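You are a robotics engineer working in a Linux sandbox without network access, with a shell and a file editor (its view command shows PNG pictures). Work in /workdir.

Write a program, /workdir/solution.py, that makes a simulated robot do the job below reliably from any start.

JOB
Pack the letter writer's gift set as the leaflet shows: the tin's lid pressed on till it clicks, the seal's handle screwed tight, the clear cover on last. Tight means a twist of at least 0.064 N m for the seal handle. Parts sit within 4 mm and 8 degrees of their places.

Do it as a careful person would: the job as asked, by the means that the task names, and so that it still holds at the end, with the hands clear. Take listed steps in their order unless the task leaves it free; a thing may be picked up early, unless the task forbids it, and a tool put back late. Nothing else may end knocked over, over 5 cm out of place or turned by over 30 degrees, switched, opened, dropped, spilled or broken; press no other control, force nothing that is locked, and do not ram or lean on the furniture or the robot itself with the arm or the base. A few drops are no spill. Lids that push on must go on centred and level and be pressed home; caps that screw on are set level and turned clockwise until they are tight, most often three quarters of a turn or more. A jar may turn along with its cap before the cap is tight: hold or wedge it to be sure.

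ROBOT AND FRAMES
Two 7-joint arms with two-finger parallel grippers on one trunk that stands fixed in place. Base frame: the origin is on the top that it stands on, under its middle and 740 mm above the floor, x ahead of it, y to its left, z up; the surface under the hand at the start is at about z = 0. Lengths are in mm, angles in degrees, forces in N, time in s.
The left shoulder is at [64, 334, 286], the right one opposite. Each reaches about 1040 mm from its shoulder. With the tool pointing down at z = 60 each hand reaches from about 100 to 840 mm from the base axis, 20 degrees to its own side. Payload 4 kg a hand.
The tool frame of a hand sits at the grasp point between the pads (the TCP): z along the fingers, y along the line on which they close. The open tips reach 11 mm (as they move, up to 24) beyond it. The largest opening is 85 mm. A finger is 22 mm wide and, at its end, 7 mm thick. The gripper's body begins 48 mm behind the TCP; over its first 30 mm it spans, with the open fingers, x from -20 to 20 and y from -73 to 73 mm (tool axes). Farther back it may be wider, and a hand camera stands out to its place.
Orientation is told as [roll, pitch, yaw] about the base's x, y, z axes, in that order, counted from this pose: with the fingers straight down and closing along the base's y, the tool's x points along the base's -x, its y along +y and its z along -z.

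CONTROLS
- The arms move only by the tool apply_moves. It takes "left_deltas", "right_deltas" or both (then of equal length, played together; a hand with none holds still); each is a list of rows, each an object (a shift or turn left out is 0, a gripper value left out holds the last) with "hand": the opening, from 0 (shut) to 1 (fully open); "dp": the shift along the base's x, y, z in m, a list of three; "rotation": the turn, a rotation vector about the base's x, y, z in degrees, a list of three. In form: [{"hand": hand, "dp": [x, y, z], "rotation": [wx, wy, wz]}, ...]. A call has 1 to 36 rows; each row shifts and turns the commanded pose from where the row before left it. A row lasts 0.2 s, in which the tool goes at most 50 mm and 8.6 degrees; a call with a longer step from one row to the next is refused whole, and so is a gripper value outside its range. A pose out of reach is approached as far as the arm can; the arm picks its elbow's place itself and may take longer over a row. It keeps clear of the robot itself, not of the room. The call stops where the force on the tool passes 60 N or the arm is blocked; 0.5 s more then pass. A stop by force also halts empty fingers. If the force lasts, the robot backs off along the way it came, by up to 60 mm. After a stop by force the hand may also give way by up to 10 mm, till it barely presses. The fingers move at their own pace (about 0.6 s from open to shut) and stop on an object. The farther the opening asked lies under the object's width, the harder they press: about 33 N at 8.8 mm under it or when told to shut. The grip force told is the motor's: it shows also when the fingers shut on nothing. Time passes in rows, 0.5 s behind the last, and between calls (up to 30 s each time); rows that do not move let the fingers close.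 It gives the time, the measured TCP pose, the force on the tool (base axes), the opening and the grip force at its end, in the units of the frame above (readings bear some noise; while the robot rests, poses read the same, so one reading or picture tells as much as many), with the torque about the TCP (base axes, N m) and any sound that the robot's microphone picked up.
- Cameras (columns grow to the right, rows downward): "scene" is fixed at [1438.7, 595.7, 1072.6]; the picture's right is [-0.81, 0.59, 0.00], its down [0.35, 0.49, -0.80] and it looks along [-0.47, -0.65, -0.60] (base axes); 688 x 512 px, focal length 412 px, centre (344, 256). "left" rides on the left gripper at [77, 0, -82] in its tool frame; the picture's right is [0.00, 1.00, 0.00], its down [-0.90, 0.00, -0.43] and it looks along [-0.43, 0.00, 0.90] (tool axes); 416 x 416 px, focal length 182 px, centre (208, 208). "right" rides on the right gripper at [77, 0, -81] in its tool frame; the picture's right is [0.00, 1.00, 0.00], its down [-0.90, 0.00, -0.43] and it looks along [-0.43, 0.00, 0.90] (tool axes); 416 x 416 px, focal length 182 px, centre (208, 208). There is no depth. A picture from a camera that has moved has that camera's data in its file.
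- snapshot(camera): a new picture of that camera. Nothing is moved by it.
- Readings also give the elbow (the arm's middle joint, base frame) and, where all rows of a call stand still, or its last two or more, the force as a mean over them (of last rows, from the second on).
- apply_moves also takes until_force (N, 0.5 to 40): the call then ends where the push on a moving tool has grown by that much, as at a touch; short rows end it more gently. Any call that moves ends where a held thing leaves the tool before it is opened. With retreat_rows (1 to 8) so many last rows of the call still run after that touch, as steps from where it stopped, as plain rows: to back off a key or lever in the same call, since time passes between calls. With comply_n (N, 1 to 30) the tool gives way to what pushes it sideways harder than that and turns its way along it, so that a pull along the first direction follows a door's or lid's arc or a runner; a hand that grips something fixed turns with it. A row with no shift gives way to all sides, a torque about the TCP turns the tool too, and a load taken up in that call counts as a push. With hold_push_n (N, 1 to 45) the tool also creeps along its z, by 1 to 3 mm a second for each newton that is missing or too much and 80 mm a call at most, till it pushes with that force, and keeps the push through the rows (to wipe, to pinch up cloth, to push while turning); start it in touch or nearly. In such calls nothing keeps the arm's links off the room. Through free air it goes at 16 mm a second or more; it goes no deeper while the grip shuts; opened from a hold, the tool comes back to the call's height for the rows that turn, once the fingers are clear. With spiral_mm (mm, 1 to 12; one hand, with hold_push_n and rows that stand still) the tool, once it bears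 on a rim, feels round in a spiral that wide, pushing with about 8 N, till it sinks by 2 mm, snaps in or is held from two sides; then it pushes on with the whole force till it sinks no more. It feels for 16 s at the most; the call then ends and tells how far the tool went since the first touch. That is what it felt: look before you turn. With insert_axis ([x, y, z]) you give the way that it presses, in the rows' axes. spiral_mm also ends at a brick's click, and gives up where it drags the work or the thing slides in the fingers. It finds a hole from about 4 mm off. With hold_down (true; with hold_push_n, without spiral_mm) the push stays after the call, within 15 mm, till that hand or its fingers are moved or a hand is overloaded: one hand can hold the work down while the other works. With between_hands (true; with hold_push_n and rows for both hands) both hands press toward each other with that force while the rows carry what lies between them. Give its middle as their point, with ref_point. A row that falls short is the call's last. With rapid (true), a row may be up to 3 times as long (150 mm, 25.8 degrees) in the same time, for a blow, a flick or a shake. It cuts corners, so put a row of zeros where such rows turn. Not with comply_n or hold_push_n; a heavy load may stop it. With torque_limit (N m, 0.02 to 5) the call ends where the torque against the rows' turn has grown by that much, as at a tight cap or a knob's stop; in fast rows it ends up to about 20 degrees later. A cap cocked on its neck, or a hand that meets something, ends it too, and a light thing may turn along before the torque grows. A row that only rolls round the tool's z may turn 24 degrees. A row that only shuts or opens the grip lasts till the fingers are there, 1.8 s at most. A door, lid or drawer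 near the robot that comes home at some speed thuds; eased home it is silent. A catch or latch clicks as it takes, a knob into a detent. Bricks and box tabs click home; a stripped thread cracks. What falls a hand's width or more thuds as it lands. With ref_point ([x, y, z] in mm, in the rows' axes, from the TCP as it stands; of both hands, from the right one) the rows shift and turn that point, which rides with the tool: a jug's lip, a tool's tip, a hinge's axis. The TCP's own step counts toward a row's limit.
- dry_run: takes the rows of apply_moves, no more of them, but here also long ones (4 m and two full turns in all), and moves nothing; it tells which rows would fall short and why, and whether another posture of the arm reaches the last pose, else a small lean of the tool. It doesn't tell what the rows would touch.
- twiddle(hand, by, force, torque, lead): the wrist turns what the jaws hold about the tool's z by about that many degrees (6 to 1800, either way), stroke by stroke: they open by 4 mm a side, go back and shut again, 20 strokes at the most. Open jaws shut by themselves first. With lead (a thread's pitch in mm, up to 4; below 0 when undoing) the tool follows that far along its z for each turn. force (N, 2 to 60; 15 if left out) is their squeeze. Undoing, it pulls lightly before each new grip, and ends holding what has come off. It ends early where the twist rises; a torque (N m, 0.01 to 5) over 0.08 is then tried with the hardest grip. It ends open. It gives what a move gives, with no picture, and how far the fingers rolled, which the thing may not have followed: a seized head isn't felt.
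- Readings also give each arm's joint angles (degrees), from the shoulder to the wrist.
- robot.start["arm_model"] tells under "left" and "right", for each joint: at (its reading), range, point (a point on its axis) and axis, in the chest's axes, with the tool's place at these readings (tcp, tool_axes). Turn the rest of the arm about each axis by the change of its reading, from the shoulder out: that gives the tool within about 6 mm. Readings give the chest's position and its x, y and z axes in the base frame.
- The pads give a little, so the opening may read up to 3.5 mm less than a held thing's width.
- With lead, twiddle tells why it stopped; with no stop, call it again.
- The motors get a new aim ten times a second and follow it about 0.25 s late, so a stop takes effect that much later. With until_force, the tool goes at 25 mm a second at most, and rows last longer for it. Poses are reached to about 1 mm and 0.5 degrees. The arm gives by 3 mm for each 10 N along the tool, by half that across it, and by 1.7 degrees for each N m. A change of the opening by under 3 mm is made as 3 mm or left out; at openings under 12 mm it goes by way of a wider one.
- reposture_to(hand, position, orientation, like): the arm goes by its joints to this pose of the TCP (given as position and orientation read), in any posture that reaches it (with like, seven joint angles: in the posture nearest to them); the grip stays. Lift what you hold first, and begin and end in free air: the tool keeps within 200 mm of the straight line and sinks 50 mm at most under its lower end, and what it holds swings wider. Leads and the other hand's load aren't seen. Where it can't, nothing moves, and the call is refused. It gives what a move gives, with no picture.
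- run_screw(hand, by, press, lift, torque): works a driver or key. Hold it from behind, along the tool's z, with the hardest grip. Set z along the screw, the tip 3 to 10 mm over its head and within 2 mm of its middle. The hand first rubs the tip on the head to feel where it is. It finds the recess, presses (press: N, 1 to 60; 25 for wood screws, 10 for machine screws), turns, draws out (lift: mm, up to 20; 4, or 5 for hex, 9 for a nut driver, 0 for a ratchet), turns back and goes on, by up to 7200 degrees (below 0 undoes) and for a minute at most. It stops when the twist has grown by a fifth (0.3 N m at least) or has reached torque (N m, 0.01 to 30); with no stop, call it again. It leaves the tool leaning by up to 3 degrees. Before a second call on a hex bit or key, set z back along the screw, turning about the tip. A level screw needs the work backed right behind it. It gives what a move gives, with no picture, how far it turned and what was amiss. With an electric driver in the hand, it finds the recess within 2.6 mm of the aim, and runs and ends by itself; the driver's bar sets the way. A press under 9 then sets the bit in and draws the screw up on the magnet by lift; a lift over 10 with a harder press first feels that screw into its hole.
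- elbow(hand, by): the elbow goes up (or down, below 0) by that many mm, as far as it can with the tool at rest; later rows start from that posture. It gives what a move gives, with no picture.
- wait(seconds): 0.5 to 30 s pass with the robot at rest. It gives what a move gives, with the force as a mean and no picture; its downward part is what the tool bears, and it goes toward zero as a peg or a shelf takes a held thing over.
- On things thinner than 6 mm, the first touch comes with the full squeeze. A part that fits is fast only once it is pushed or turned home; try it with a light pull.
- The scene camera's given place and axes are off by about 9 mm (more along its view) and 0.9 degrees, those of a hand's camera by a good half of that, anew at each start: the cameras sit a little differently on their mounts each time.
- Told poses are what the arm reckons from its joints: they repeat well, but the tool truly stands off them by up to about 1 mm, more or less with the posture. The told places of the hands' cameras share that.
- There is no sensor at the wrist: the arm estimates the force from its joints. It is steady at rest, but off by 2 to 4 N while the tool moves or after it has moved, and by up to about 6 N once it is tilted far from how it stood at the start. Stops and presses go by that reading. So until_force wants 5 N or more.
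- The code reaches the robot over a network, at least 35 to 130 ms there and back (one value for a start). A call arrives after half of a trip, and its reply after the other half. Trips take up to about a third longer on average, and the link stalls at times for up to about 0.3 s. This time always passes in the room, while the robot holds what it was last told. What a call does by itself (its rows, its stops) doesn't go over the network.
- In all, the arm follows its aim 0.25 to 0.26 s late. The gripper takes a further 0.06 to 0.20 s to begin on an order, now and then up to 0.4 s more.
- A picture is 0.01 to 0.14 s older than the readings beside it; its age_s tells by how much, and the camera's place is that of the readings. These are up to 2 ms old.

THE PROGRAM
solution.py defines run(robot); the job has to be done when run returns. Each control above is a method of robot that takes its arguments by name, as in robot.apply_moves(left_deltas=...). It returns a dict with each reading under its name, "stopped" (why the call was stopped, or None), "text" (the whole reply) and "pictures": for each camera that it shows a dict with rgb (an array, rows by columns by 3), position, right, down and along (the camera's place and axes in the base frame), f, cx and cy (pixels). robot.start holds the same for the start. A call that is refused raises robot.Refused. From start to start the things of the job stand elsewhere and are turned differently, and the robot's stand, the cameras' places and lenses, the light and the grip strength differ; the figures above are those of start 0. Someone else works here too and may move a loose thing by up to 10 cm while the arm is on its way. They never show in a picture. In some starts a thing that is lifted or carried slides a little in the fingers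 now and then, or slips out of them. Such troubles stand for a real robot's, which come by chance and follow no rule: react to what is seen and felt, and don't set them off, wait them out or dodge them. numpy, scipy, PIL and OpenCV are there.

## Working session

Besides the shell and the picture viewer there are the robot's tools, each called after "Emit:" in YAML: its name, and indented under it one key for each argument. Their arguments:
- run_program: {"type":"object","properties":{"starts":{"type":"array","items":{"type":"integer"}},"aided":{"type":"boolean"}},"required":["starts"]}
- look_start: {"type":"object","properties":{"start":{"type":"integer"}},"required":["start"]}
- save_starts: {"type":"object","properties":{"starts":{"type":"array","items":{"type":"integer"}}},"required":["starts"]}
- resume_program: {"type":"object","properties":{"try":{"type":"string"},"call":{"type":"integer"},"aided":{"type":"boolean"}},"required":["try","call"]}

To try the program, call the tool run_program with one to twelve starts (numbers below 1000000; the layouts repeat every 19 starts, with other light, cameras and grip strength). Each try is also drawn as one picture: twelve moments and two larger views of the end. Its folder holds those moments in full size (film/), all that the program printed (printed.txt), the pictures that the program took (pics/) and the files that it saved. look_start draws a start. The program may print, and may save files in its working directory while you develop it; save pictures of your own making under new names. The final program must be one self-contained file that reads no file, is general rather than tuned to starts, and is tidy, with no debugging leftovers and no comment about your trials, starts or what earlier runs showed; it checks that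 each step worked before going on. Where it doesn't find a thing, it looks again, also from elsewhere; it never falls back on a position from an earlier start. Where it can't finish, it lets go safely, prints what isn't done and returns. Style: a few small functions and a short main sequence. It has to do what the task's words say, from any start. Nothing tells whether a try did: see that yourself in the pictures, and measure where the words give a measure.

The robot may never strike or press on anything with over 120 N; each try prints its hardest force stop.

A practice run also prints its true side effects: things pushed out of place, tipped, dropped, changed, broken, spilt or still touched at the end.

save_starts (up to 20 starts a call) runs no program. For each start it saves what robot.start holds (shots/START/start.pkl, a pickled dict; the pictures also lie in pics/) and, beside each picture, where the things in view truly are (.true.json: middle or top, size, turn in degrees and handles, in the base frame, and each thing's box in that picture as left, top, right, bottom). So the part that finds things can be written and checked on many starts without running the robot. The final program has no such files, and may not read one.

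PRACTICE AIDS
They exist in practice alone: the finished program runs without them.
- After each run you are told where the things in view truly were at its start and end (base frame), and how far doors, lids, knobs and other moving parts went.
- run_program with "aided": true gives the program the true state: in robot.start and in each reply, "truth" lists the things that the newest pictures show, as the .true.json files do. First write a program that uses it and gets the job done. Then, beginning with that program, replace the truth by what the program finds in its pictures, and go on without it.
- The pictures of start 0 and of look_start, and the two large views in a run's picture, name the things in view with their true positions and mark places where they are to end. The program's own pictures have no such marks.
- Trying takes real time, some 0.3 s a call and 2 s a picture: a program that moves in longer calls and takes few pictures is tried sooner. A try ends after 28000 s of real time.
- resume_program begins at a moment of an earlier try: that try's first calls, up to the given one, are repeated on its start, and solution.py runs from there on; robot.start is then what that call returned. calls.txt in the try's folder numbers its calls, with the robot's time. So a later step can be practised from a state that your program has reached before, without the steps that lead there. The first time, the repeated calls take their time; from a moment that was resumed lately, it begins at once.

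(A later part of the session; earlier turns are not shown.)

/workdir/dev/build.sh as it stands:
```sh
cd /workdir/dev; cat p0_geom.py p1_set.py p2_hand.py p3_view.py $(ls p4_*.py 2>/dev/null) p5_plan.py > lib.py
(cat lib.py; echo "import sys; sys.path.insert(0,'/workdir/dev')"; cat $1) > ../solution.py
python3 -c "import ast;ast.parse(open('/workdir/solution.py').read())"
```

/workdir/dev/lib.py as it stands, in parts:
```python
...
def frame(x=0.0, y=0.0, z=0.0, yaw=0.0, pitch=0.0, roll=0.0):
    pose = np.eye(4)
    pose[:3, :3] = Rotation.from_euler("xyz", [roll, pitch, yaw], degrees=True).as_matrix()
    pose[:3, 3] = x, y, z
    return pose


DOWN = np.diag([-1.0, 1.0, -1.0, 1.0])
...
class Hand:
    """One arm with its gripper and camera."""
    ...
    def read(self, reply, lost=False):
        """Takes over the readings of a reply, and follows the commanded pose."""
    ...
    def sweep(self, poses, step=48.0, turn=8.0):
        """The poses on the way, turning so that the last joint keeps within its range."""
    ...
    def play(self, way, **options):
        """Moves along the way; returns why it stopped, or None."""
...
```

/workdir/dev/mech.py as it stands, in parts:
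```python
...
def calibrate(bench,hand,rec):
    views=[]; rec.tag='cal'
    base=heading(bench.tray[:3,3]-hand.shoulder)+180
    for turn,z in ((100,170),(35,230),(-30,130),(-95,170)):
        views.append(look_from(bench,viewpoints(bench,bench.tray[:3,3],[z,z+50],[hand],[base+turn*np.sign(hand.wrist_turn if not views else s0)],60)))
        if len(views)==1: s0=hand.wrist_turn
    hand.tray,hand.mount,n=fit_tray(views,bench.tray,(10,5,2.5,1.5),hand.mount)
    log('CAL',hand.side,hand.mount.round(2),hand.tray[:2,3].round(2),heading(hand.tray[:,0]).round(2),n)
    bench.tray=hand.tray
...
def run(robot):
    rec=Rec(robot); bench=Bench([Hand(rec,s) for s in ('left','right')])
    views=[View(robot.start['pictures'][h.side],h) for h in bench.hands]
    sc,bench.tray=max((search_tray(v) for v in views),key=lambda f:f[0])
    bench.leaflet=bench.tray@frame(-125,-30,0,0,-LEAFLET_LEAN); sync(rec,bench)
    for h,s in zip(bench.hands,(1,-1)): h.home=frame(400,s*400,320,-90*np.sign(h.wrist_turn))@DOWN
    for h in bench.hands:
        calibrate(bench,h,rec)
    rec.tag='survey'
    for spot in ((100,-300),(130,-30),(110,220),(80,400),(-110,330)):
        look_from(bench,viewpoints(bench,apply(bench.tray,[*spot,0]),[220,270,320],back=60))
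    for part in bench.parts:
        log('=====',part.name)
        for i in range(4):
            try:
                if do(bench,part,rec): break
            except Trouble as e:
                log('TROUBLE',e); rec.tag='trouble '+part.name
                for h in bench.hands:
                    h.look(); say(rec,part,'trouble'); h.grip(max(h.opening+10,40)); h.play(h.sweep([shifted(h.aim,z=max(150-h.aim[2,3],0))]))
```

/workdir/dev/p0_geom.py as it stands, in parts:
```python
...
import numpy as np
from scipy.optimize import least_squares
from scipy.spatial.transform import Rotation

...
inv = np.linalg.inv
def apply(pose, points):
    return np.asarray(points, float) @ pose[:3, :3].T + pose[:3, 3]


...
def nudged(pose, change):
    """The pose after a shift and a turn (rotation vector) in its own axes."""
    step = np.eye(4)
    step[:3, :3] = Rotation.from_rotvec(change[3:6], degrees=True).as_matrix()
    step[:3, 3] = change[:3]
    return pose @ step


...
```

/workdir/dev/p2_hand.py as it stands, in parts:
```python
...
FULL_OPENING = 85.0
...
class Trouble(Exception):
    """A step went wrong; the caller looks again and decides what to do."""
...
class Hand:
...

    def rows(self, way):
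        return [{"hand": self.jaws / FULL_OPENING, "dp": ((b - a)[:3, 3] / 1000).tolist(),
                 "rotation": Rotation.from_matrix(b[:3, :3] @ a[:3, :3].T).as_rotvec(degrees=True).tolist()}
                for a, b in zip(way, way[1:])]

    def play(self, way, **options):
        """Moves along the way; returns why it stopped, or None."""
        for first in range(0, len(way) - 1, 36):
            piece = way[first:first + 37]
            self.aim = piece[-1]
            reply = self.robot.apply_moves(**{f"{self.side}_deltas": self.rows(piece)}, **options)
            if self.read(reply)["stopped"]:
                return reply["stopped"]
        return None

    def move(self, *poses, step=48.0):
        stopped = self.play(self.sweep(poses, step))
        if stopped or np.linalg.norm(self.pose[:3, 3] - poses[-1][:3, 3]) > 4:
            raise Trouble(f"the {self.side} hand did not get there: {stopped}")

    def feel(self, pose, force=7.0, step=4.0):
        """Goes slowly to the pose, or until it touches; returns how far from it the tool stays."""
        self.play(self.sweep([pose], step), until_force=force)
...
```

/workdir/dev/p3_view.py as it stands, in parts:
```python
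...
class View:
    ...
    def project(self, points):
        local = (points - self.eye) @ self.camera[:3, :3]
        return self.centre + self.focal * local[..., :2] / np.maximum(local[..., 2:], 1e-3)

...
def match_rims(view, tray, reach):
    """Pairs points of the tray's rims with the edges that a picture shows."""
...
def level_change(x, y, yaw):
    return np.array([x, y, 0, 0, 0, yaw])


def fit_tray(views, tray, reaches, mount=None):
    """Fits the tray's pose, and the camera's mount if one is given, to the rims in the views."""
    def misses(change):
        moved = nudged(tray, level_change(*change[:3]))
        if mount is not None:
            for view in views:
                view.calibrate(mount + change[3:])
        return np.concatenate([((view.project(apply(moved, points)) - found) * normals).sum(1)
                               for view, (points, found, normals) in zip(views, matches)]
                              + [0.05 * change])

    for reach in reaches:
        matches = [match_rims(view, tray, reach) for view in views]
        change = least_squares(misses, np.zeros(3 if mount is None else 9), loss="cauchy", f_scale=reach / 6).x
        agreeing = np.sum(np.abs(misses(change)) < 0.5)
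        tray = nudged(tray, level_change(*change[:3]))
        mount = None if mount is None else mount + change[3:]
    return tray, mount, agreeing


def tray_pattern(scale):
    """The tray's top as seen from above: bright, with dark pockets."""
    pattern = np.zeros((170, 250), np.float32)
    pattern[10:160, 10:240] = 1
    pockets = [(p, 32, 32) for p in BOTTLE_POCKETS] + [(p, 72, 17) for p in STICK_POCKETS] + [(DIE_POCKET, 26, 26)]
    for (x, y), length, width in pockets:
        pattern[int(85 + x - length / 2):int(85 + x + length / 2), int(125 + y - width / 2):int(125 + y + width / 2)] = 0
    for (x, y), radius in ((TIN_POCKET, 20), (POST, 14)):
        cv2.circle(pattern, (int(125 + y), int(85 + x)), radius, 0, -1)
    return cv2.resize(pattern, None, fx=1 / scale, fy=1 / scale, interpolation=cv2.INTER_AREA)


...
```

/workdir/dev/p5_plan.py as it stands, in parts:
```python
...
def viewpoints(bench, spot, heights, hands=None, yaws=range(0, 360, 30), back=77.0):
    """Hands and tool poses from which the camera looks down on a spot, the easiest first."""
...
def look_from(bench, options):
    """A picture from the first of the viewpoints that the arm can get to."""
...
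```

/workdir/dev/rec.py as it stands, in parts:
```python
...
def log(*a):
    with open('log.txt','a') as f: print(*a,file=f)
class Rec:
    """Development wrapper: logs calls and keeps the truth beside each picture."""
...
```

```bash
cd /workdir; cat > dev/x1.py <<'E'
from rec import *
def run(robot):
    rec=Rec(robot); L,R=[Hand(rec,s) for s in ('left','right')]
    def go(h,*a,q=False):
        goal=frame(*a)@DOWN; way=h.sweep([goal])
        if q:
            for w in way[1:]: w[:3,3]=w[:3,3].round(1)
        h.play(way); e=[(h.pose-goal)[:3,3].round(1).tolist()]; h.aim=goal
        for i in range(3):
            h.read(rec.wait(seconds=.5)); h.aim=goal; e.append((h.pose-goal)[:3,3].round(1).tolist())
        log('ERR',h.side,len(way),e)
    go(R,400,-400,320,-90)
    for q in (False,True):
        go(L,393,-47,170,-122,q=q); go(L,467,45,170,43,q=q); go(L,400,400,320,-90,q=q); go(L,487,245,220,150,q=q)
        go(R,420,-380,300,-90); go(L,400,400,320,-90,q=q)
E
sh dev/build.sh x1.py
```

```text
(no output)
```

Emit:
run_program:
  starts: [0]

```text
start 0: the program ran to its end; ended at 90 s after 52 calls; force stops 0; side effects: none; picture: runs/006_start0/film.png
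truly, at the start (base frame, mm): small blue ink bottle middle [633.0, 68.0, 23.0], turned -15.0 degrees; small green ink bottle middle [354.0, 390.0, 23.0], turned 98.0 degrees; small black ink bottle middle [422.0, 408.0, 23.0], turned -40.0 degrees; small orange ink bottle middle [554.0, 182.0, 23.0], turned -139.0 degrees; red wax stick middle [332.0, 170.0, 8.0], turned -54.0 degrees; gold wax stick middle [302.0, 320.0, 8.0], turned 145.0 degrees; purple wax stick middle [621.0, 262.0, 8.0], turned 76.0 degrees; white wax stick middle [411.0, 315.0, 8.0], turned 179.0 degrees; teal tape roll middle [637.0, -156.0, 8.0], turned 34.0 degrees; pink tape roll middle [648.0, -18.0, 8.0], turned 13.0 degrees; yellow tape roll middle [640.0, -367.0, 8.0], turned -36.0 degrees; nib tin middle [408.0, 197.0, 11.0], turned 114.0 degrees; seal die middle [552.0, 236.0, 12.0], turned 58.0 degrees; clear cover middle [485.0, -276.0, 46.0], turned 77.0 degrees; tin lid middle [533.0, 375.0, 5.0], turned -115.0 degrees; seal handle middle [548.0, -12.0, 12.0], turned -15.0 degrees
truly, at the end (base frame, mm): small blue ink bottle middle [633.0, 68.0, 23.0], turned -15.0 degrees; small green ink bottle middle [354.0, 390.0, 23.0], turned 98.0 degrees; small black ink bottle middle [422.0, 408.0, 23.0], turned -40.0 degrees; small orange ink bottle middle [554.0, 182.0, 23.0], turned -139.0 degrees; red wax stick middle [332.0, 170.0, 8.0], turned -54.0 degrees; gold wax stick middle [302.0, 320.0, 8.0], turned 145.0 degrees; purple wax stick middle [621.0, 262.0, 8.0], turned 76.0 degrees; white wax stick middle [411.0, 315.0, 8.0], turned 179.0 degrees; teal tape roll middle [637.0, -156.0, 8.0], turned 34.0 degrees; pink tape roll middle [648.0, -18.0, 8.0], turned 13.0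 degrees; yellow tape roll middle [640.0, -367.0, 8.0], turned -36.0 degrees; nib tin middle [408.0, 197.0, 11.0], turned 114.0 degrees; seal die middle [552.0, 236.0, 12.0], turned 58.0 degrees; clear cover middle [485.0, -276.0, 46.0], turned 77.0 degrees; tin lid middle [533.0, 375.0, 5.0], turned -115.0 degrees; seal handle middle [548.0, -12.0, 12.0], turned -15.0 degrees
```

```bash
cd /workdir; grep ERR runs/006_start0/log.txt
```

```text
ERR right 13 [[-0.5, -0.2, -0.3], [-0.4, 0.4, -0.4], [-0.4, 0.4, -0.4], [-0.4, 0.4, -0.4]]
ERR left 17 [[-0.7, 0.2, 0.0], [-0.9, 0.4, 0.9], [-0.9, 0.4, 0.8], [-0.9, 0.4, 0.8]]
ERR left 26 [[0.2, 1.1, 0.2], [0.3, 1.1, 0.4], [0.3, 1.1, 0.3], [0.3, 1.1, 0.4]]
ERR left 30 [[0.5, -0.7, 1.5], [0.8, -1.0, 1.3], [0.7, -1.0, 1.4], [0.8, -1.0, 1.3]]
ERR left 16 [[1.1, -0.1, 0.1], [1.0, 0.0, 0.6], [1.0, 0.0, 0.5], [1.0, 0.1, 0.5]]
ERR right 2 [[0.4, 0.4, -0.6], [0.1, -0.1, -0.1], [0.1, -0.1, -0.1], [0.1, -0.1, -0.1]]
ERR left 16 [[0.6, 0.0, 1.3], [1.0, -0.4, 1.0], [1.0, -0.4, 1.1], [1.0, -0.4, 1.1]]
ERR left 11 [[0.6, -0.8, 0.3], [0.8, -0.3, 1.3], [0.7, -0.3, 1.3], [0.8, -0.3, 1.3]]
ERR left 26 [[0.7, -0.6, 0.7], [1.1, -0.7, 1.1], [1.1, -0.7, 1.0], [1.1, -0.7, 1.0]]
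ERR left 30 [[0.8, 0.1, 1.1], [0.9, -0.1, 1.0], [0.9, -0.1, 1.0], [0.9, -0.1, 1.0]]
ERR left 16 [[1.4, -0.6, 0.6], [1.0, -0.3, 0.9], [1.0, -0.3, 0.8], [1.0, -0.3, 0.8]]
ERR right 2 [[0.2, 0.0, -0.1], [0.3, 0.0, -0.1], [0.3, -0.1, -0.1], [0.3, 0.0, -0.1]]
ERR left 16 [[0.5, -0.3, 1.6], [0.6, -0.7, 1.2], [0.6, -0.7, 1.3], [0.6, -0.7, 1.3]]
```

```bash
cd /workdir/dev; python3 - <<'E'
import re
def sub(f,a,b):
    s=open(f).read(); assert a in s,(f,a); open(f,'w').write(s.replace(a,b))
sub('p0_geom.py','from scipy.optimize import least_squares\n','')
open('p0_geom.py','a').write('''
def solve(misses, start, tolerance, stiffness, rounds=3):
    """Robust least squares; stiffness draws each unknown toward zero."""
    values, stiffness = np.array(start, float), np.square(stiffness) * np.ones(len(start))
    for _ in range(rounds):
        miss = misses(values)
        slopes = np.array([misses(values + 0.01 * axis) - miss for axis in np.eye(len(values))]) / 0.01
        weighted = slopes / (1 + (miss / tolerance) ** 2)
        values -= np.linalg.solve(weighted @ slopes.T + np.diag(stiffness), weighted @ miss + stiffness * values)
    return values, misses(values)

''')
s=open('p2_hand.py').read()
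a=s.index('    def rows(self, way):'); b=s.index('    def play(')
s=s[:a]+'''    def rows(self, way):
        """Rows along the way, in whole tenths so that no rounding error adds up."""
        rows, position, axes = [], way[0][:3, 3], Rotation.from_matrix(way[0][:3, :3])
        for pose in way[1:]:
            shift = np.round(pose[:3, 3] - position, 1)
            turn = np.round((Rotation.from_matrix(pose[:3, :3]) * axes.inv()).as_rotvec(degrees=True), 1)
            position, axes = position + shift, Rotation.from_rotvec(turn, degrees=True) * axes
            rows.append({"hand": self.jaws / FULL_OPENING, "dp": (shift / 1000).tolist(), "rotation": turn.tolist()})
        return rows

'''+s[b:]
s=s.replace('''            raise Trouble(f"the {self.side} hand did not get there: {stopped}")
''','''            raise Trouble(f"the {self.side} hand did not get there: {stopped}")
        self.aim = self.aim + 0.35 * (self.pose - self.aim)
        self.aim[:3, :3] = Rotation.from_matrix(self.aim[:3, :3]).as_matrix()
''')
open('p2_hand.py','w').write(s)
s=open('p3_view.py').read()
a=s.index('def fit_tray('); b=s.index('def tray_pattern')
s=s[:a]+'''def fit_tray(views, tray, reaches, mount=None):
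    """Fits the tray's pose, and the camera's mount if one is given, to the rims in the views."""
    def misses(unknown):
        moved = nudged(tray, level_change(*unknown[:3]))
        if mount is not None:
            for view in views:
                view.calibrate(unknown[3:])
        return np.concatenate([((view.project(apply(moved, points)) - found) * normals).sum(1)
                               for view, (points, found, normals) in zip(views, matches)])

    unknown = np.zeros(3) if mount is None else np.r_[np.zeros(3), mount]
    stiffness = [0.3, 0.3, 3.0] if mount is None else [0.1, 0.1, 0.3, 0.4, 0.4, 0.4, 3.0, 3.0, 3.0]
    for reach in reaches:
        matches = [match_rims(view, nudged(tray, level_change(*unknown[:3])), reach) for view in views]
        unknown, miss = solve(misses, unknown, reach / 5, stiffness)
    return nudged(tray, level_change(*unknown[:3])), unknown[3:], np.sum(np.abs(miss) < 0.5)


'''+s[b:]
open('p3_view.py','w').write(s)
sub('mech.py','''    for turn,z in ((100,170),(35,230),(-30,130),(-95,170)):
        views.append(look_from(bench,viewpoints(bench,bench.tray[:3,3],[z,z+50],[hand],[base+turn*np.sign(hand.wrist_turn if not views else s0)],60)))
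        if len(views)==1: s0=hand.wrist_turn
    hand.tray,hand.mount,n=fit_tray(views,bench.tray,(10,5,2.5,1.5),hand.mount)''','''    s0=np.sign(hand.wrist_turn); far=-1 if hand.side=='left' else 1
    for turn,z,spot in ((100,170,(40,-80*far)),(35,200,(60,90*far)),(-30,110,(0,0)),(-95,170,(30,-70*far))):
        views.append(look_from(bench,viewpoints(bench,apply(bench.tray,[*spot,0]),[z,z+50],[hand],[base+turn*s0+k for k in (0,-20*np.sign(turn*s0))],60)))
    hand.tray,hand.mount,n=fit_tray(views,bench.tray,(8,5,3,2,1.5),hand.mount)''')
sub('mech.py',"    bench.leaflet=","    bench.tray=fit_tray(views[1:],bench.tray,(5,3,2))[0]\n    bench.leaflet=")
E
sh build.sh mech.py
```

```text
(no output)
```

Emit:
run_program:
  starts: [0]
  aided: true

```text
start 0: the program crashed; ended at 48 s after 42 calls; force stops 0; side effects: none; picture: runs/007_start0/film.png
truly, at the start (base frame, mm): small blue ink bottle middle [633.0, 68.0, 23.0], turned -15.0 degrees; small green ink bottle middle [354.0, 390.0, 23.0], turned 98.0 degrees; small black ink bottle middle [422.0, 408.0, 23.0], turned -40.0 degrees; small orange ink bottle middle [554.0, 182.0, 23.0], turned -139.0 degrees; red wax stick middle [332.0, 170.0, 8.0], turned -54.0 degrees; gold wax stick middle [302.0, 320.0, 8.0], turned 145.0 degrees; purple wax stick middle [621.0, 262.0, 8.0], turned 76.0 degrees; white wax stick middle [411.0, 315.0, 8.0], turned 179.0 degrees; teal tape roll middle [637.0, -156.0, 8.0], turned 34.0 degrees; pink tape roll middle [648.0, -18.0, 8.0], turned 13.0 degrees; yellow tape roll middle [640.0, -367.0, 8.0], turned -36.0 degrees; nib tin middle [408.0, 197.0, 11.0], turned 114.0 degrees; seal die middle [552.0, 236.0, 12.0], turned 58.0 degrees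; clear cover middle [485.0, -276.0, 46.0], turned 77.0 degrees; tin lid middle [533.0, 375.0, 5.0], turned -115.0 degrees; seal handle middle [548.0, -12.0, 12.0], turned -15.0 degrees
truly, at the end (base frame, mm): small blue ink bottle middle [633.0, 68.0, 23.0], turned -15.0 degrees; small green ink bottle middle [354.0, 390.0, 23.0], turned 98.0 degrees; small black ink bottle middle [422.0, 408.0, 23.0], turned -40.0 degrees; small orange ink bottle middle [554.0, 182.0, 23.0], turned -139.0 degrees; red wax stick middle [332.0, 170.0, 8.0], turned -54.0 degrees; gold wax stick middle [302.0, 320.0, 8.0], turned 145.0 degrees; purple wax stick middle [621.0, 262.0, 8.0], turned 76.0 degrees; white wax stick middle [411.0, 315.0, 8.0], turned 179.0 degrees; teal tape roll middle [637.0, -156.0, 8.0], turned 34.0 degrees; pink tape roll middle [648.0, -18.0, 8.0], turned 13.0 degrees; yellow tape roll middle [640.0, -367.0, 8.0], turned -36.0 degrees; nib tin middle [408.0, 197.0, 11.0], turned 114.0 degrees; seal die middle [552.0, 236.0, 12.0], turned 58.0 degrees; clear cover middle [485.0, -276.0, 46.0], turned 77.0 degrees; tin lid middle [533.0, 375.0, 5.0], turned -115.0 degrees; seal handle middle [548.0, -12.0, 12.0], turned -15.0 degrees
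Traceback (most recent call last):
  File "solution.py", line 737, in run
    if do(bench,part,rec): break
       ~~^^^^^^^^^^^^^^^^
  File "solution.py", line 675, in do
    plan,direct=plan_move(bench,part); hand=plan.hand
                ~~~~~~~~~^^^^^^^^^^^^
  File "solution.py", line 640, in plan_move
    plan = first_feasible(bench, part, plans(bench, part, grasps(part, leans), targets, hands))
                                       ~~~~~^^^^^^^^^^^^^^^^^^^^^^^^^^^^^^^^^^^^^^^^^^^^^^^^^^
  File "solution.py", line 601, in plans
    cost = cramp(hand_clearance(boxes + [tray_box(bench)] * (lean > 25 or part.pose[2, 3] < 8), grasp, width + 10), 8)
                                        ~~~~~~~~~~~~~~~~~~^~~~~~~~~~~~~~~~~~~~~~~~~~~~~~~~~~~~
TypeError: can't multiply sequence by non-int of type 'numpy.bool'
```

```bash
cd /workdir/dev; grep CAL ../runs/007_start0/log.txt; sed -i 's/\[tray_box(bench)\] \* (lean > 25 or part.pose\[2, 3\] < 8)/[tray_box(bench)] * bool(lean > 25 or part.pose[2, 3] < 8)/' p5_plan.py; sh build.sh mech.py
```

```text
CAL left [-1.35  1.31 -6.87  0.24  0.06 -0.11] [420.91   0.87] 0.06 1435
CAL right [-2.81 -5.44  0.75 -0.41 -0.11 -0.25] [ 4.2084e+02 -3.7000e-01] -0.02 1541
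```

Emit:
run_program:
  starts: [0]
  aided: true

```text
start 0: the program ran to its end; ended at 581 s after 531 calls; force stops 0; side effects: none; picture: runs/008_start0/film.png
truly, at the start (base frame, mm): small blue ink bottle middle [633.0, 68.0, 23.0], turned -15.0 degrees; small green ink bottle middle [354.0, 390.0, 23.0], turned 98.0 degrees; small black ink bottle middle [422.0, 408.0, 23.0], turned -40.0 degrees; small orange ink bottle middle [554.0, 182.0, 23.0], turned -139.0 degrees; red wax stick middle [332.0, 170.0, 8.0], turned -54.0 degrees; gold wax stick middle [302.0, 320.0, 8.0], turned 145.0 degrees; purple wax stick middle [621.0, 262.0, 8.0], turned 76.0 degrees; white wax stick middle [411.0, 315.0, 8.0], turned 179.0 degrees; teal tape roll middle [637.0, -156.0, 8.0], turned 34.0 degrees; pink tape roll middle [648.0, -18.0, 8.0], turned 13.0 degrees; yellow tape roll middle [640.0, -367.0, 8.0], turned -36.0 degrees; nib tin middle [408.0, 197.0, 11.0], turned 114.0 degrees; seal die middle [552.0, 236.0, 12.0], turned 58.0 degrees; clear cover middle [485.0, -276.0, 46.0], turned 77.0 degrees; tin lid middle [533.0, 375.0, 5.0], turned -115.0 degrees; seal handle middle [548.0, -12.0, 12.0], turned -15.0 degrees
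truly, at the end (base frame, mm): small blue ink bottle middle [376.0, -86.0, 35.0], turned -1.0 degrees; small green ink bottle middle [376.0, -43.0, 35.0], turned 0.0 degrees; small black ink bottle middle [377.0, -2.0, 35.0], turned -90.0 degrees; small orange ink bottle middle [377.0, 41.0, 35.0], turned 179.0 degrees; red wax stick middle [450.0, -96.0, 20.0], turned -91.0 degrees; gold wax stick middle [451.0, -68.0, 20.0], turned 89.0 degrees; purple wax stick middle [451.0, -39.0, 20.0], turned 89.0 degrees; white wax stick middle [451.0, -10.0, 20.0], turned -91.0 degrees; teal tape roll middle [457.0, 86.0, 28.0], turned 30.0 degrees; pink tape roll middle [457.0, 85.0, 43.0], turned 30.0 degrees; yellow tape roll middle [457.0, 85.0, 58.0], turned -31.0 degrees; nib tin middle [376.0, 89.0, 23.0], turned 150.0 degrees; seal die middle [451.0, 29.0, 24.0], turned -4.0 degrees; clear cover middle [421.0, 2.0, 54.0], turned 89.0 degrees; tin lid middle [376.0, 89.0, 33.0], turned 149.0 degrees; seal handle middle [451.0, 29.0, 49.0], turned 57.0 degrees
```

```bash
cd /workdir; ls; ls dev; ls runs; wc -l dev/*.py; grep -n -i -E "TRUTH|twiddle|click|sound|rim|hit" runs/008_start0/log.txt | cut -c1-260 | head -80
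```

```text
dev
pics
runs
shots
solution.py
start0
__pycache__
ba.pkl
ba.py
base.py
build.sh
leaf.py
lib.py
m1.py
m2.py
mech.py
p0_geom.py
p1_set.py
p2_hand.py
p3_view.py
p5_plan.py
rec.py
sheet.py
t1.py
t2.py
trays.pkl
u.py
x1.py
002_start0
003_start0
004_start0
005_start0
006_start0
007_start0
008_start0
   69 dev/ba.py
   30 dev/base.py
   16 dev/leaf.py
  652 dev/lib.py
   27 dev/m1.py
   21 dev/m2.py
   88 dev/mech.py
  104 dev/p0_geom.py
   53 dev/p1_set.py
  127 dev/p2_hand.py
  150 dev/p3_view.py
  218 dev/p5_plan.py
   27 dev/rec.py
   15 dev/sheet.py
   32 dev/t1.py
   26 dev/t2.py
   19 dev/u.py
   15 dev/x1.py
 1689 total
51:   TRUTH look red wax stick [332.0, 170.0, 8.0] -54.0 0 [0.0, 15.0]
57:   TRUTH grasp red wax stick [331.0, 171.0, 8.0] -53.0 2 [0.0, 15.0]
60:   TRUTH above red wax stick [450.0, -97.0, 42.0] -90.0 2 [34.0, 50.0]
65:   TRUTH down 0 short -0.2 red wax stick [450.0, -97.0, 20.0] -90.0 2 [12.0, 27.0]
68:   TRUTH open red wax stick [450.0, -97.0, 20.0] -90.0 0 [12.0, 27.0]
73:   TRUTH check red wax stick [450.0, -97.0, 20.0] -90.0 0 [12.0, 27.0]
79:   TRUTH look gold wax stick [302.0, 320.0, 8.0] 145.0 0 [0.0, 15.0]
85:   TRUTH grasp gold wax stick [301.0, 320.0, 8.0] 145.0 0 [0.0, 15.0]
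88:   TRUTH above gold wax stick [451.0, -69.0, 43.0] 90.0 0 [35.0, 50.0]
93:   TRUTH down 0 short 0.1 gold wax stick [451.0, -69.0, 20.0] 90.0 0 [12.0, 27.0]
96:   TRUTH open gold wax stick [450.0, -69.0, 20.0] 90.0 0 [12.0, 27.0]
101:   TRUTH check gold wax stick [450.0, -69.0, 20.0] 90.0 0 [12.0, 27.0]
108:   TRUTH look purple wax stick [621.0, 262.0, 8.0] 76.0 0 [0.0, 15.0]
114:   TRUTH grasp purple wax stick [621.0, 261.0, 8.0] 76.0 0 [0.0, 15.0]
117:   TRUTH above purple wax stick [451.0, -40.0, 43.0] 90.0 0 [35.0, 50.0]
122:   TRUTH down 0 short 0.1 purple wax stick [451.0, -40.0, 20.0] 90.0 0 [12.0, 27.0]
125:   TRUTH open purple wax stick [451.0, -40.0, 20.0] 90.0 0 [12.0, 27.0]
130:   TRUTH check purple wax stick [451.0, -40.0, 20.0] 90.0 0 [12.0, 27.0]
131:===== white wax stick
135:#84 snap 34 left look white wax stick
136:   TRUTH look white wax stick [411.0, 315.0, 8.0] 179.0 0 [0.0, 15.0]
138:#86 snap 35 left pre white wax stick
141:#89 snap 36 left grasp white wax stick
142:   TRUTH grasp white wax stick [411.0, 315.0, 8.0] 179.0 1 [0.0, 15.0]
144:#91 snap 37 left above white wax stick
145:   TRUTH above white wax stick [450.0, -12.0, 41.0] -90.0 0 [34.0, 49.0]
149:#94 snap 38 left down white wax stick
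150:   TRUTH down 0 short 1.3 white wax stick [451.0, -11.0, 20.0] -90.0 0 [12.0, 27.0]
152:#96 snap 39 left open white wax stick
153:   TRUTH open white wax stick [451.0, -11.0, 20.0] -90.0 0 [12.0, 27.0]
157:#99 snap 40 left check white wax stick
158:   TRUTH check white wax stick [451.0, -11.0, 20.0] -90.0 0 [12.0, 27.0]
164:   TRUTH look blue ink bottle [633.0, 68.0, 23.0] -15.0 0 [0.0, 46.0]
170:   TRUTH grasp blue ink bottle [633.0, 67.0, 23.0] -15.0 0 [0.0, 46.0]
173:   TRUTH above blue ink bottle [375.0, -89.0, 58.0] 0.0 0 [35.0, 82.0]
178:   TRUTH down 0 short -0.1 blue ink bottle [376.0, -88.0, 35.0] 0.0 0 [12.0, 58.0]
181:   TRUTH open blue ink bottle [376.0, -88.0, 35.0] 0.0 0 [12.0, 58.0]
186:   TRUTH check blue ink bottle [376.0, -88.0, 35.0] 0.0 0 [12.0, 58.0]
192:   TRUTH look green ink bottle [354.0, 390.0, 23.0] 98.0 0 [0.0, 46.0]
198:   TRUTH grasp green ink bottle [353.0, 390.0, 23.0] 98.0 0 [0.0, 46.0]
201:   TRUTH above green ink bottle [375.0, -46.0, 57.0] 0.0 0 [34.0, 81.0]
206:   TRUTH down 0 short 0.0 green ink bottle [376.0, -45.0, 35.0] 0.0 0 [12.0, 58.0]
209:   TRUTH open green ink bottle [376.0, -45.0, 35.0] 0.0 0 [12.0, 58.0]
214:   TRUTH check green ink bottle [376.0, -45.0, 35.0] 0.0 0 [12.0, 58.0]
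220:   TRUTH look black ink bottle [422.0, 408.0, 23.0] -40.0 0 [0.0, 46.0]
226:   TRUTH grasp black ink bottle [422.0, 408.0, 23.0] -40.0 0 [0.0, 46.0]
229:   TRUTH above black ink bottle [377.0, -4.0, 58.0] -90.0 0 [35.0, 81.0]
234:   TRUTH down 0 short 0.1 black ink bottle [376.0, -3.0, 35.0] -90.0 0 [12.0, 58.0]
237:   TRUTH open black ink bottle [376.0, -3.0, 35.0] -90.0 0 [12.0, 58.0]
242:   TRUTH check black ink bottle [376.0, -3.0, 35.0] -90.0 0 [12.0, 58.0]
248:   TRUTH look orange ink bottle [554.0, 182.0, 23.0] -139.0 0 [0.0, 46.0]
254:   TRUTH grasp orange ink bottle [554.0, 182.0, 23.0] -139.0 0 [0.0, 46.0]
257:   TRUTH above orange ink bottle [375.0, 37.0, 58.0] 180.0 0 [35.0, 81.0]
262:   TRUTH down 0 short 0.2 orange ink bottle [376.0, 39.0, 35.0] 180.0 0 [12.0, 58.0]
265:   TRUTH open orange ink bottle [376.0, 39.0, 35.0] 180.0 0 [12.0, 58.0]
270:   TRUTH check orange ink bottle [376.0, 39.0, 35.0] 180.0 0 [12.0, 58.0]
276:   TRUTH look seal die [552.0, 236.0, 12.0] 58.0 0 [0.0, 24.0]
282:   TRUTH grasp seal die [552.0, 236.0, 12.0] 58.0 0 [0.0, 24.0]
285:   TRUTH above seal die [451.0, 27.0, 47.0] 0.0 0 [35.0, 59.0]
290:   TRUTH down 0 short 0.0 seal die [451.0, 29.0, 24.0] 0.0 0 [12.0, 36.0]
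293:   TRUTH open seal die [451.0, 29.0, 24.0] 0.0 0 [12.0, 36.0]
298:   TRUTH check seal die [451.0, 29.0, 24.0] 0.0 0 [12.0, 36.0]
304:   TRUTH look nib tin [408.0, 197.0, 11.0] 114.0 0 [0.0, 22.0]
310:   TRUTH grasp nib tin [408.0, 197.0, 11.0] 114.0 0 [0.0, 22.0]
314:   TRUTH trouble nib tin [395.0, 149.0, 11.0] 135.0 0 [0.0, 22.0]
318:   TRUTH trouble nib tin [395.0, 149.0, 11.0] 135.0 0 [0.0, 22.0]
325:   TRUTH look nib tin [395.0, 149.0, 11.0] 135.0 0 [0.0, 22.0]
331:   TRUTH grasp nib tin [395.0, 149.0, 11.0] 135.0 0 [0.0, 22.0]
334:   TRUTH above nib tin [375.0, 86.0, 46.0] 150.0 0 [34.0, 57.0]
339:   TRUTH down 0 short -0.1 nib tin [377.0, 87.0, 23.0] 150.0 0 [12.0, 34.0]
342:   TRUTH open nib tin [377.0, 87.0, 23.0] 150.0 0 [12.0, 34.0]
347:   TRUTH check nib tin [377.0, 87.0, 23.0] 150.0 0 [12.0, 34.0]
353:   TRUTH look seal handle [548.0, -12.0, 12.0] -15.0 84 [-2.0, 26.0]
359:   TRUTH grasp seal handle [548.0, -13.0, 12.0] -25.0 84 [-3.0, 26.0]
362:   TRUTH above seal handle [601.0, 118.0, 36.0] 70.0 2 [15.0, 57.0]
366:   TRUTH down 0 short 1.0 seal handle [602.0, 118.0, 21.0] 71.0 2 [0.0, 42.0]
369:   TRUTH open seal handle [601.0, 118.0, 21.0] 71.0 0 [0.0, 41.0]
374:   TRUTH check seal handle [601.0, 118.0, 21.0] 71.0 0 [0.0, 41.0]
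379:   TRUTH look seal handle [601.0, 118.0, 21.0] 71.0 0 [0.0, 41.0]
385:   TRUTH grasp seal handle [602.0, 118.0, 21.0] 71.0 1 [0.0, 41.0]
```

```bash
cd /workdir/dev; cat p0_geom.py p1_set.py p2_hand.py
```

```text
"""Packs the letter writer's gift set as its leaflet shows.

Lengths are in mm, angles in degrees; a pose is a 4x4 matrix in the base frame.
The tray's frame has x toward its front (away from the leaflet) and its origin on the table.
"""
import itertools
from dataclasses import dataclass, field

import cv2
import numpy as np
from scipy.spatial.transform import Rotation


# ---------------------------------------------------------------- geometry

def frame(x=0.0, y=0.0, z=0.0, yaw=0.0, pitch=0.0, roll=0.0):
    pose = np.eye(4)
    pose[:3, :3] = Rotation.from_euler("xyz", [roll, pitch, yaw], degrees=True).as_matrix()
    pose[:3, 3] = x, y, z
    return pose


DOWN = np.diag([-1.0, 1.0, -1.0, 1.0])
inv = np.linalg.inv


def apply(pose, points):
    return np.asarray(points, float) @ pose[:3, :3].T + pose[:3, 3]


def shifted(pose, x=0.0, y=0.0, z=0.0):
    return frame(x, y, z) @ pose


def nudged(pose, change):
    """The pose after a shift and a turn (rotation vector) in its own axes."""
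    step = np.eye(4)
    step[:3, :3] = Rotation.from_rotvec(change[3:6], degrees=True).as_matrix()
    step[:3, 3] = change[:3]
    return pose @ step


def wrap(angle):
    return (angle + 180.0) % 360.0 - 180.0


def heading(vector):
    return np.degrees(np.arctan2(vector[1], vector[0]))


def gap(a, b):
    return np.linalg.norm(a[:2, 3] - b[:2, 3])


def tilt(pose):
    return np.degrees(np.arccos(np.clip(pose[2, 2], -1.0, 1.0)))


def tool_angles(pose):
    """Yaw, pitch and roll of a tool pose, as the robot tells them."""
    return Rotation.from_matrix((pose @ DOWN)[:3, :3]).as_euler("xyz", degrees=True)[::-1]


def ring(radius, z, count=24):
    angle = np.arange(count) * 2 * np.pi / count
    return np.c_[radius * np.cos(angle), radius * np.sin(angle), np.full(count, float(z))]


def lathe(*profile):
    """Corner points of a convex turned solid, given as (radius, height) pairs."""
    return np.vstack([ring(radius, z) for radius, z in profile])


def block(length, width, height, bevel=0.0):
    """Corner points of a box with rounded edges that stands on z = 0."""
    signs = np.array(list(itertools.product((-1, 1), repeat=3)))
    ball = np.array([v for v in itertools.product((0, 1), repeat=3) if any(v)], float)
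    ball *= bevel / np.linalg.norm(ball, axis=1, keepdims=True)
    corner = np.array([length, width, height]) / 2 - bevel + ball
    return np.unique((signs[:, None] * corner).reshape(-1, 3), axis=0) + [0, 0, height / 2]


def lattice(*axes):
    return np.stack(np.meshgrid(*axes, indexing="ij"), -1).reshape(-1, len(axes)).astype(float)


def box_distance(points, pose, half, radius=0.0):
    """Distance of points from a box about the pose whose upright edges are rounded."""
    out = np.abs(apply(inv(pose), points)) - half + [radius, radius, 0.0]
    side = np.linalg.norm(np.maximum(out[:, :2], 0), axis=1) + np.minimum(out[:, :2].max(1), 0) - radius
    both = np.c_[side, out[:, 2]]
    return np.linalg.norm(np.maximum(both, 0), axis=1) + np.minimum(both.max(1), 0)


def solve(misses, start, tolerance, stiffness, rounds=3):
    """Robust least squares; stiffness draws each unknown toward zero."""
    values, stiffness = np.array(start, float), np.square(stiffness) * np.ones(len(start))
    for _ in range(rounds):
        miss = misses(values)
        slopes = np.array([misses(values + 0.01 * axis) - miss for axis in np.eye(len(values))]) / 0.01
        weighted = slopes / (1 + (miss / tolerance) ** 2)
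        values -= np.linalg.solve(weighted @ slopes.T + np.diag(stiffness), weighted @ miss + stiffness * values)
    return values, misses(values)


# ---------------------------------------------------------------- the gift set

TRAY_SIZE, TRAY_TOP, POCKET_FLOOR = (150.0, 230.0), 20.0, 12.0
BOTTLE_POCKETS = [(-45.0, -88.0 + 42.0 * i) for i in range(4)]
STICK_POCKETS = [(30.0, -98.0 + 29.0 * i) for i in range(4)]
TIN_POCKET, DIE_POCKET, POST = (-45.0, 86.0), (30.0, 28.0), (35.0, 84.0)
POST_RADIUS, POST_TOP = 14.0, 62.0
LEAFLET_SIZE, LEAFLET_LEAN = (420.0, 297.0), 27.5


@dataclass(eq=False)
class Shape:
    solids: list        # convex pieces as corner points; the part stands on z = 0
    size: tuple         # length, width, height
    turns: int          # how often it looks the same in a full turn; 0 if it is round
    width: float        # where the fingers take it
    pinch: float        # height of the fingertips over its foot
    entry: float        # how far over its place it first meets the pocket, post or partner


STICK = Shape([block(70, 15, 15, 1.0)], (70, 15, 15), 2, 15, 9.3, 8)
BOTTLE = Shape([block(30, 30, 30, 3.0), lathe((11, 30), (11, 45), (10, 46))], (30, 30, 46), 4, 30, 17, 8)
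DIE = Shape([block(24, 24, 14, 0.5), lathe((3, 14), (3, 22))], (24, 24, 22), 4, 24, 9.0, 8)
TIN = Shape([lathe((19, 0), (19, 22))], (38, 38, 22), 0, 38, 10, 8)
LID = Shape([lathe((20, 0), (20, 9), (19, 10))], (40, 40, 10), 0, 40, 2.0, 8)
HANDLE = Shape([lathe((9.5, 0), (9.5, 7), (7.5, 12)), lathe((7.5, 12), (11.5, 22), (12, 35), (6, 41))],
               (24, 24, 41), 0, 24, 20, 10)
ROLL = Shape([lathe((21, 0), (21, 15))], (42, 42, 15), 0, 42, 3.0, 0)
COVER = Shape([block(158, 238, 68), lathe((11, 68), (11, 91))], (158, 238, 91), 2, 22, 72, 8)


@dataclass(eq=False)
class Part:
    name: str
    shape: Shape
    place: tuple        # of its foot, in the tray's frame
    pose: np.ndarray = None
    packed: bool = False


def gift_set():
    """The parts in the leaflet's order."""
    parts = [Part(f"{colour} wax stick", STICK, (*pocket, POCKET_FLOOR))
             for colour, pocket in zip(("red", "gold", "purple", "white"), STICK_POCKETS)]
    parts += [Part(f"{colour} ink bottle", BOTTLE, (*pocket, POCKET_FLOOR))
              for colour, pocket in zip(("blue", "green", "black", "orange"), BOTTLE_POCKETS)]
    parts += [Part("seal die", DIE, (*DIE_POCKET, POCKET_FLOOR)), Part("nib tin", TIN, (*TIN_POCKET, POCKET_FLOOR)),
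              Part("seal handle", HANDLE, (*DIE_POCKET, 26.0)), Part("tin lid", LID, (*TIN_POCKET, 26.0))]
    parts += [Part(f"{colour} tape roll", ROLL, (*POST, TRAY_TOP + 15.0 * i))
              for i, colour in enumerate(("teal", "pink", "yellow"))]
    return parts + [Part("clear cover", COVER, (0.0, 0.0, 12.0))]


# ---------------------------------------------------------------- the hands

FULL_OPENING = 85.0
WRIST_TO_TCP, LONGEST_REACH = 309.5, 722.0


class Trouble(Exception):
    """A step went wrong; the caller looks again and decides what to do."""


def tip_reach(opening):
    """How far the fingertips stand beyond the TCP."""
    return np.sqrt(57.0 ** 2 - (opening / 2 - 5.4) ** 2) - 32.4


def finger_points(opening):
    """Points on the two fingers and their links, in the tool's frame."""
    tip, inner = tip_reach(opening), opening / 2
    sections = [(tip - back, 11.0, inner, inner + thick)
                for back, thick in ((0, 7), (6, 7), (12, 7.5), (19, 9), (25, 13), (31, 17), (38, 21))]
    sections += [(tip - 48, 19.0, inner, inner + 28), (-38.0, 20.0, inner / 2, 44 + opening / 3)]
    return np.vstack([lattice(np.linspace(-x, x, 5), side * np.linspace(near, far, 3), [z])
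                      for z, x, near, far in sections for side in (-1, 1)])


BODY_POINTS = np.vstack([lattice((-20, 0, 20), np.linspace(-73, 73, 11), (-48, -78)),
                         *[ring(radius, -back, 16) for radius, back in ((38, 72), (42, 105), (47, 150),
                                                                        (48, 200), (48, 250), (50, 310))],
                         lattice((45, 60, 80, 100), (-25, 0, 25), (-68, -90, -115))])


class Hand:
    """One arm with its gripper and camera."""

    def __init__(self, robot, side):
        self.robot, self.side = robot, side
        model = robot.start["arm_model"][side]
        self.shoulder = np.array([*model["point"][0][:2], robot.start["chest position"][2]])
        self.spin = -np.sign(np.dot(model["axis"][6], np.array(model["tool_axes"])[2]))
        self.mount = np.zeros(6)
        self.tray = None
        self.jaws = FULL_OPENING
        self.aim = None
        self.read(robot.start, lost=True)
        self.home = self.pose

    def read(self, reply, lost=False):
        """Takes over the readings of a reply, and follows the commanded pose."""
        roll, pitch, yaw = reply[f"{self.side}_orientation"]
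        self.pose = frame(*reply[f"{self.side}_position"], yaw, pitch, roll) @ DOWN
        self.opening = reply[f"{self.side}_opening"]
        self.wrist_turn = self.spin * reply[f"{self.side}_joint angles"][6]
        self.reply = reply
        if lost or reply["stopped"] or np.linalg.norm(self.pose[:3, 3] - self.aim[:3, 3]) > 4:
            self.aim = self.pose
        return reply

    def wrist(self, pose):
        return apply(pose, [0, 0, -WRIST_TO_TCP]) - self.shoulder

    def turn_at(self, pose):
        """About where the last joint stands at a pose; at 0 the camera is on the far side."""
        return wrap(tool_angles(pose)[0] - heading(self.wrist(pose)) - 180.0)

    def sweep(self, poses, step=48.0, turn=8.0):
        """The poses on the way, turning so that the last joint keeps within its range."""
        way, start = [self.aim], np.r_[self.aim[:3, 3], tool_angles(self.aim)]
        wound = self.wrist_turn + wrap(self.turn_at(self.aim) - self.wrist_turn)
        for pose in poses:
            change = np.r_[pose[:3, 3], tool_angles(pose)] - start
            swing = wrap(heading(self.wrist(pose)) - heading(self.wrist(way[-1])))
            change[3] = wrap(change[3])
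            if abs(wound + change[3] - swing) > 180 and abs(change[3]) > 15:
                change[3] = self.turn_at(pose) - wound + swing
            wound += change[3] - swing
            count = int(np.ceil(max(np.linalg.norm(change[:3]) / step, np.linalg.norm(change[3:]) / turn, 1)))
            way += [frame(*(start + change * (i + 1) / count)) @ DOWN for i in range(count)]
            start = start + change
        return way

    def rows(self, way):
        """Rows along the way, in whole tenths so that no rounding error adds up."""
        rows, position, axes = [], way[0][:3, 3], Rotation.from_matrix(way[0][:3, :3])
        for pose in way[1:]:
            shift = np.round(pose[:3, 3] - position, 1)
            turn = np.round((Rotation.from_matrix(pose[:3, :3]) * axes.inv()).as_rotvec(degrees=True), 1)
            position, axes = position + shift, Rotation.from_rotvec(turn, degrees=True) * axes
            rows.append({"hand": self.jaws / FULL_OPENING, "dp": (shift / 1000).tolist(), "rotation": turn.tolist()})
        return rows

    def play(self, way, **options):
        """Moves along the way; returns why it stopped, or None."""
        for first in range(0, len(way) - 1, 36):
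            piece = way[first:first + 37]
            self.aim = piece[-1]
            reply = self.robot.apply_moves(**{f"{self.side}_deltas": self.rows(piece)}, **options)
            if self.read(reply)["stopped"]:
                return reply["stopped"]
        return None

    def move(self, *poses, step=48.0):
        stopped = self.play(self.sweep(poses, step))
        if stopped or np.linalg.norm(self.pose[:3, 3] - poses[-1][:3, 3]) > 4:
            raise Trouble(f"the {self.side} hand did not get there: {stopped}")
        self.aim = self.aim + 0.35 * (self.pose - self.aim)
        self.aim[:3, :3] = Rotation.from_matrix(self.aim[:3, :3]).as_matrix()

    def feel(self, pose, force=7.0, step=4.0):
        """Goes slowly to the pose, or until it touches; returns how far from it the tool stays."""
        self.play(self.sweep([pose], step), until_force=force)
        return np.linalg.norm(self.pose[:3, 3] - pose[:3, 3])

    def grip(self, opening):
        self.jaws = float(np.clip(opening, 0.0, FULL_OPENING))
        self.play([self.aim] * 2)

    def can_follow(self, poses):
        way = self.sweep(poses, 250.0, 60.0)
        try:
            return "every row is in reach" in self.robot.dry_run(**{f"{self.side}_deltas": self.rows(way)})["text"]
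        except self.robot.Refused:
            return False

    def look(self):
        return View(self.robot.snapshot(camera=self.side)["pictures"][self.side], self)
```

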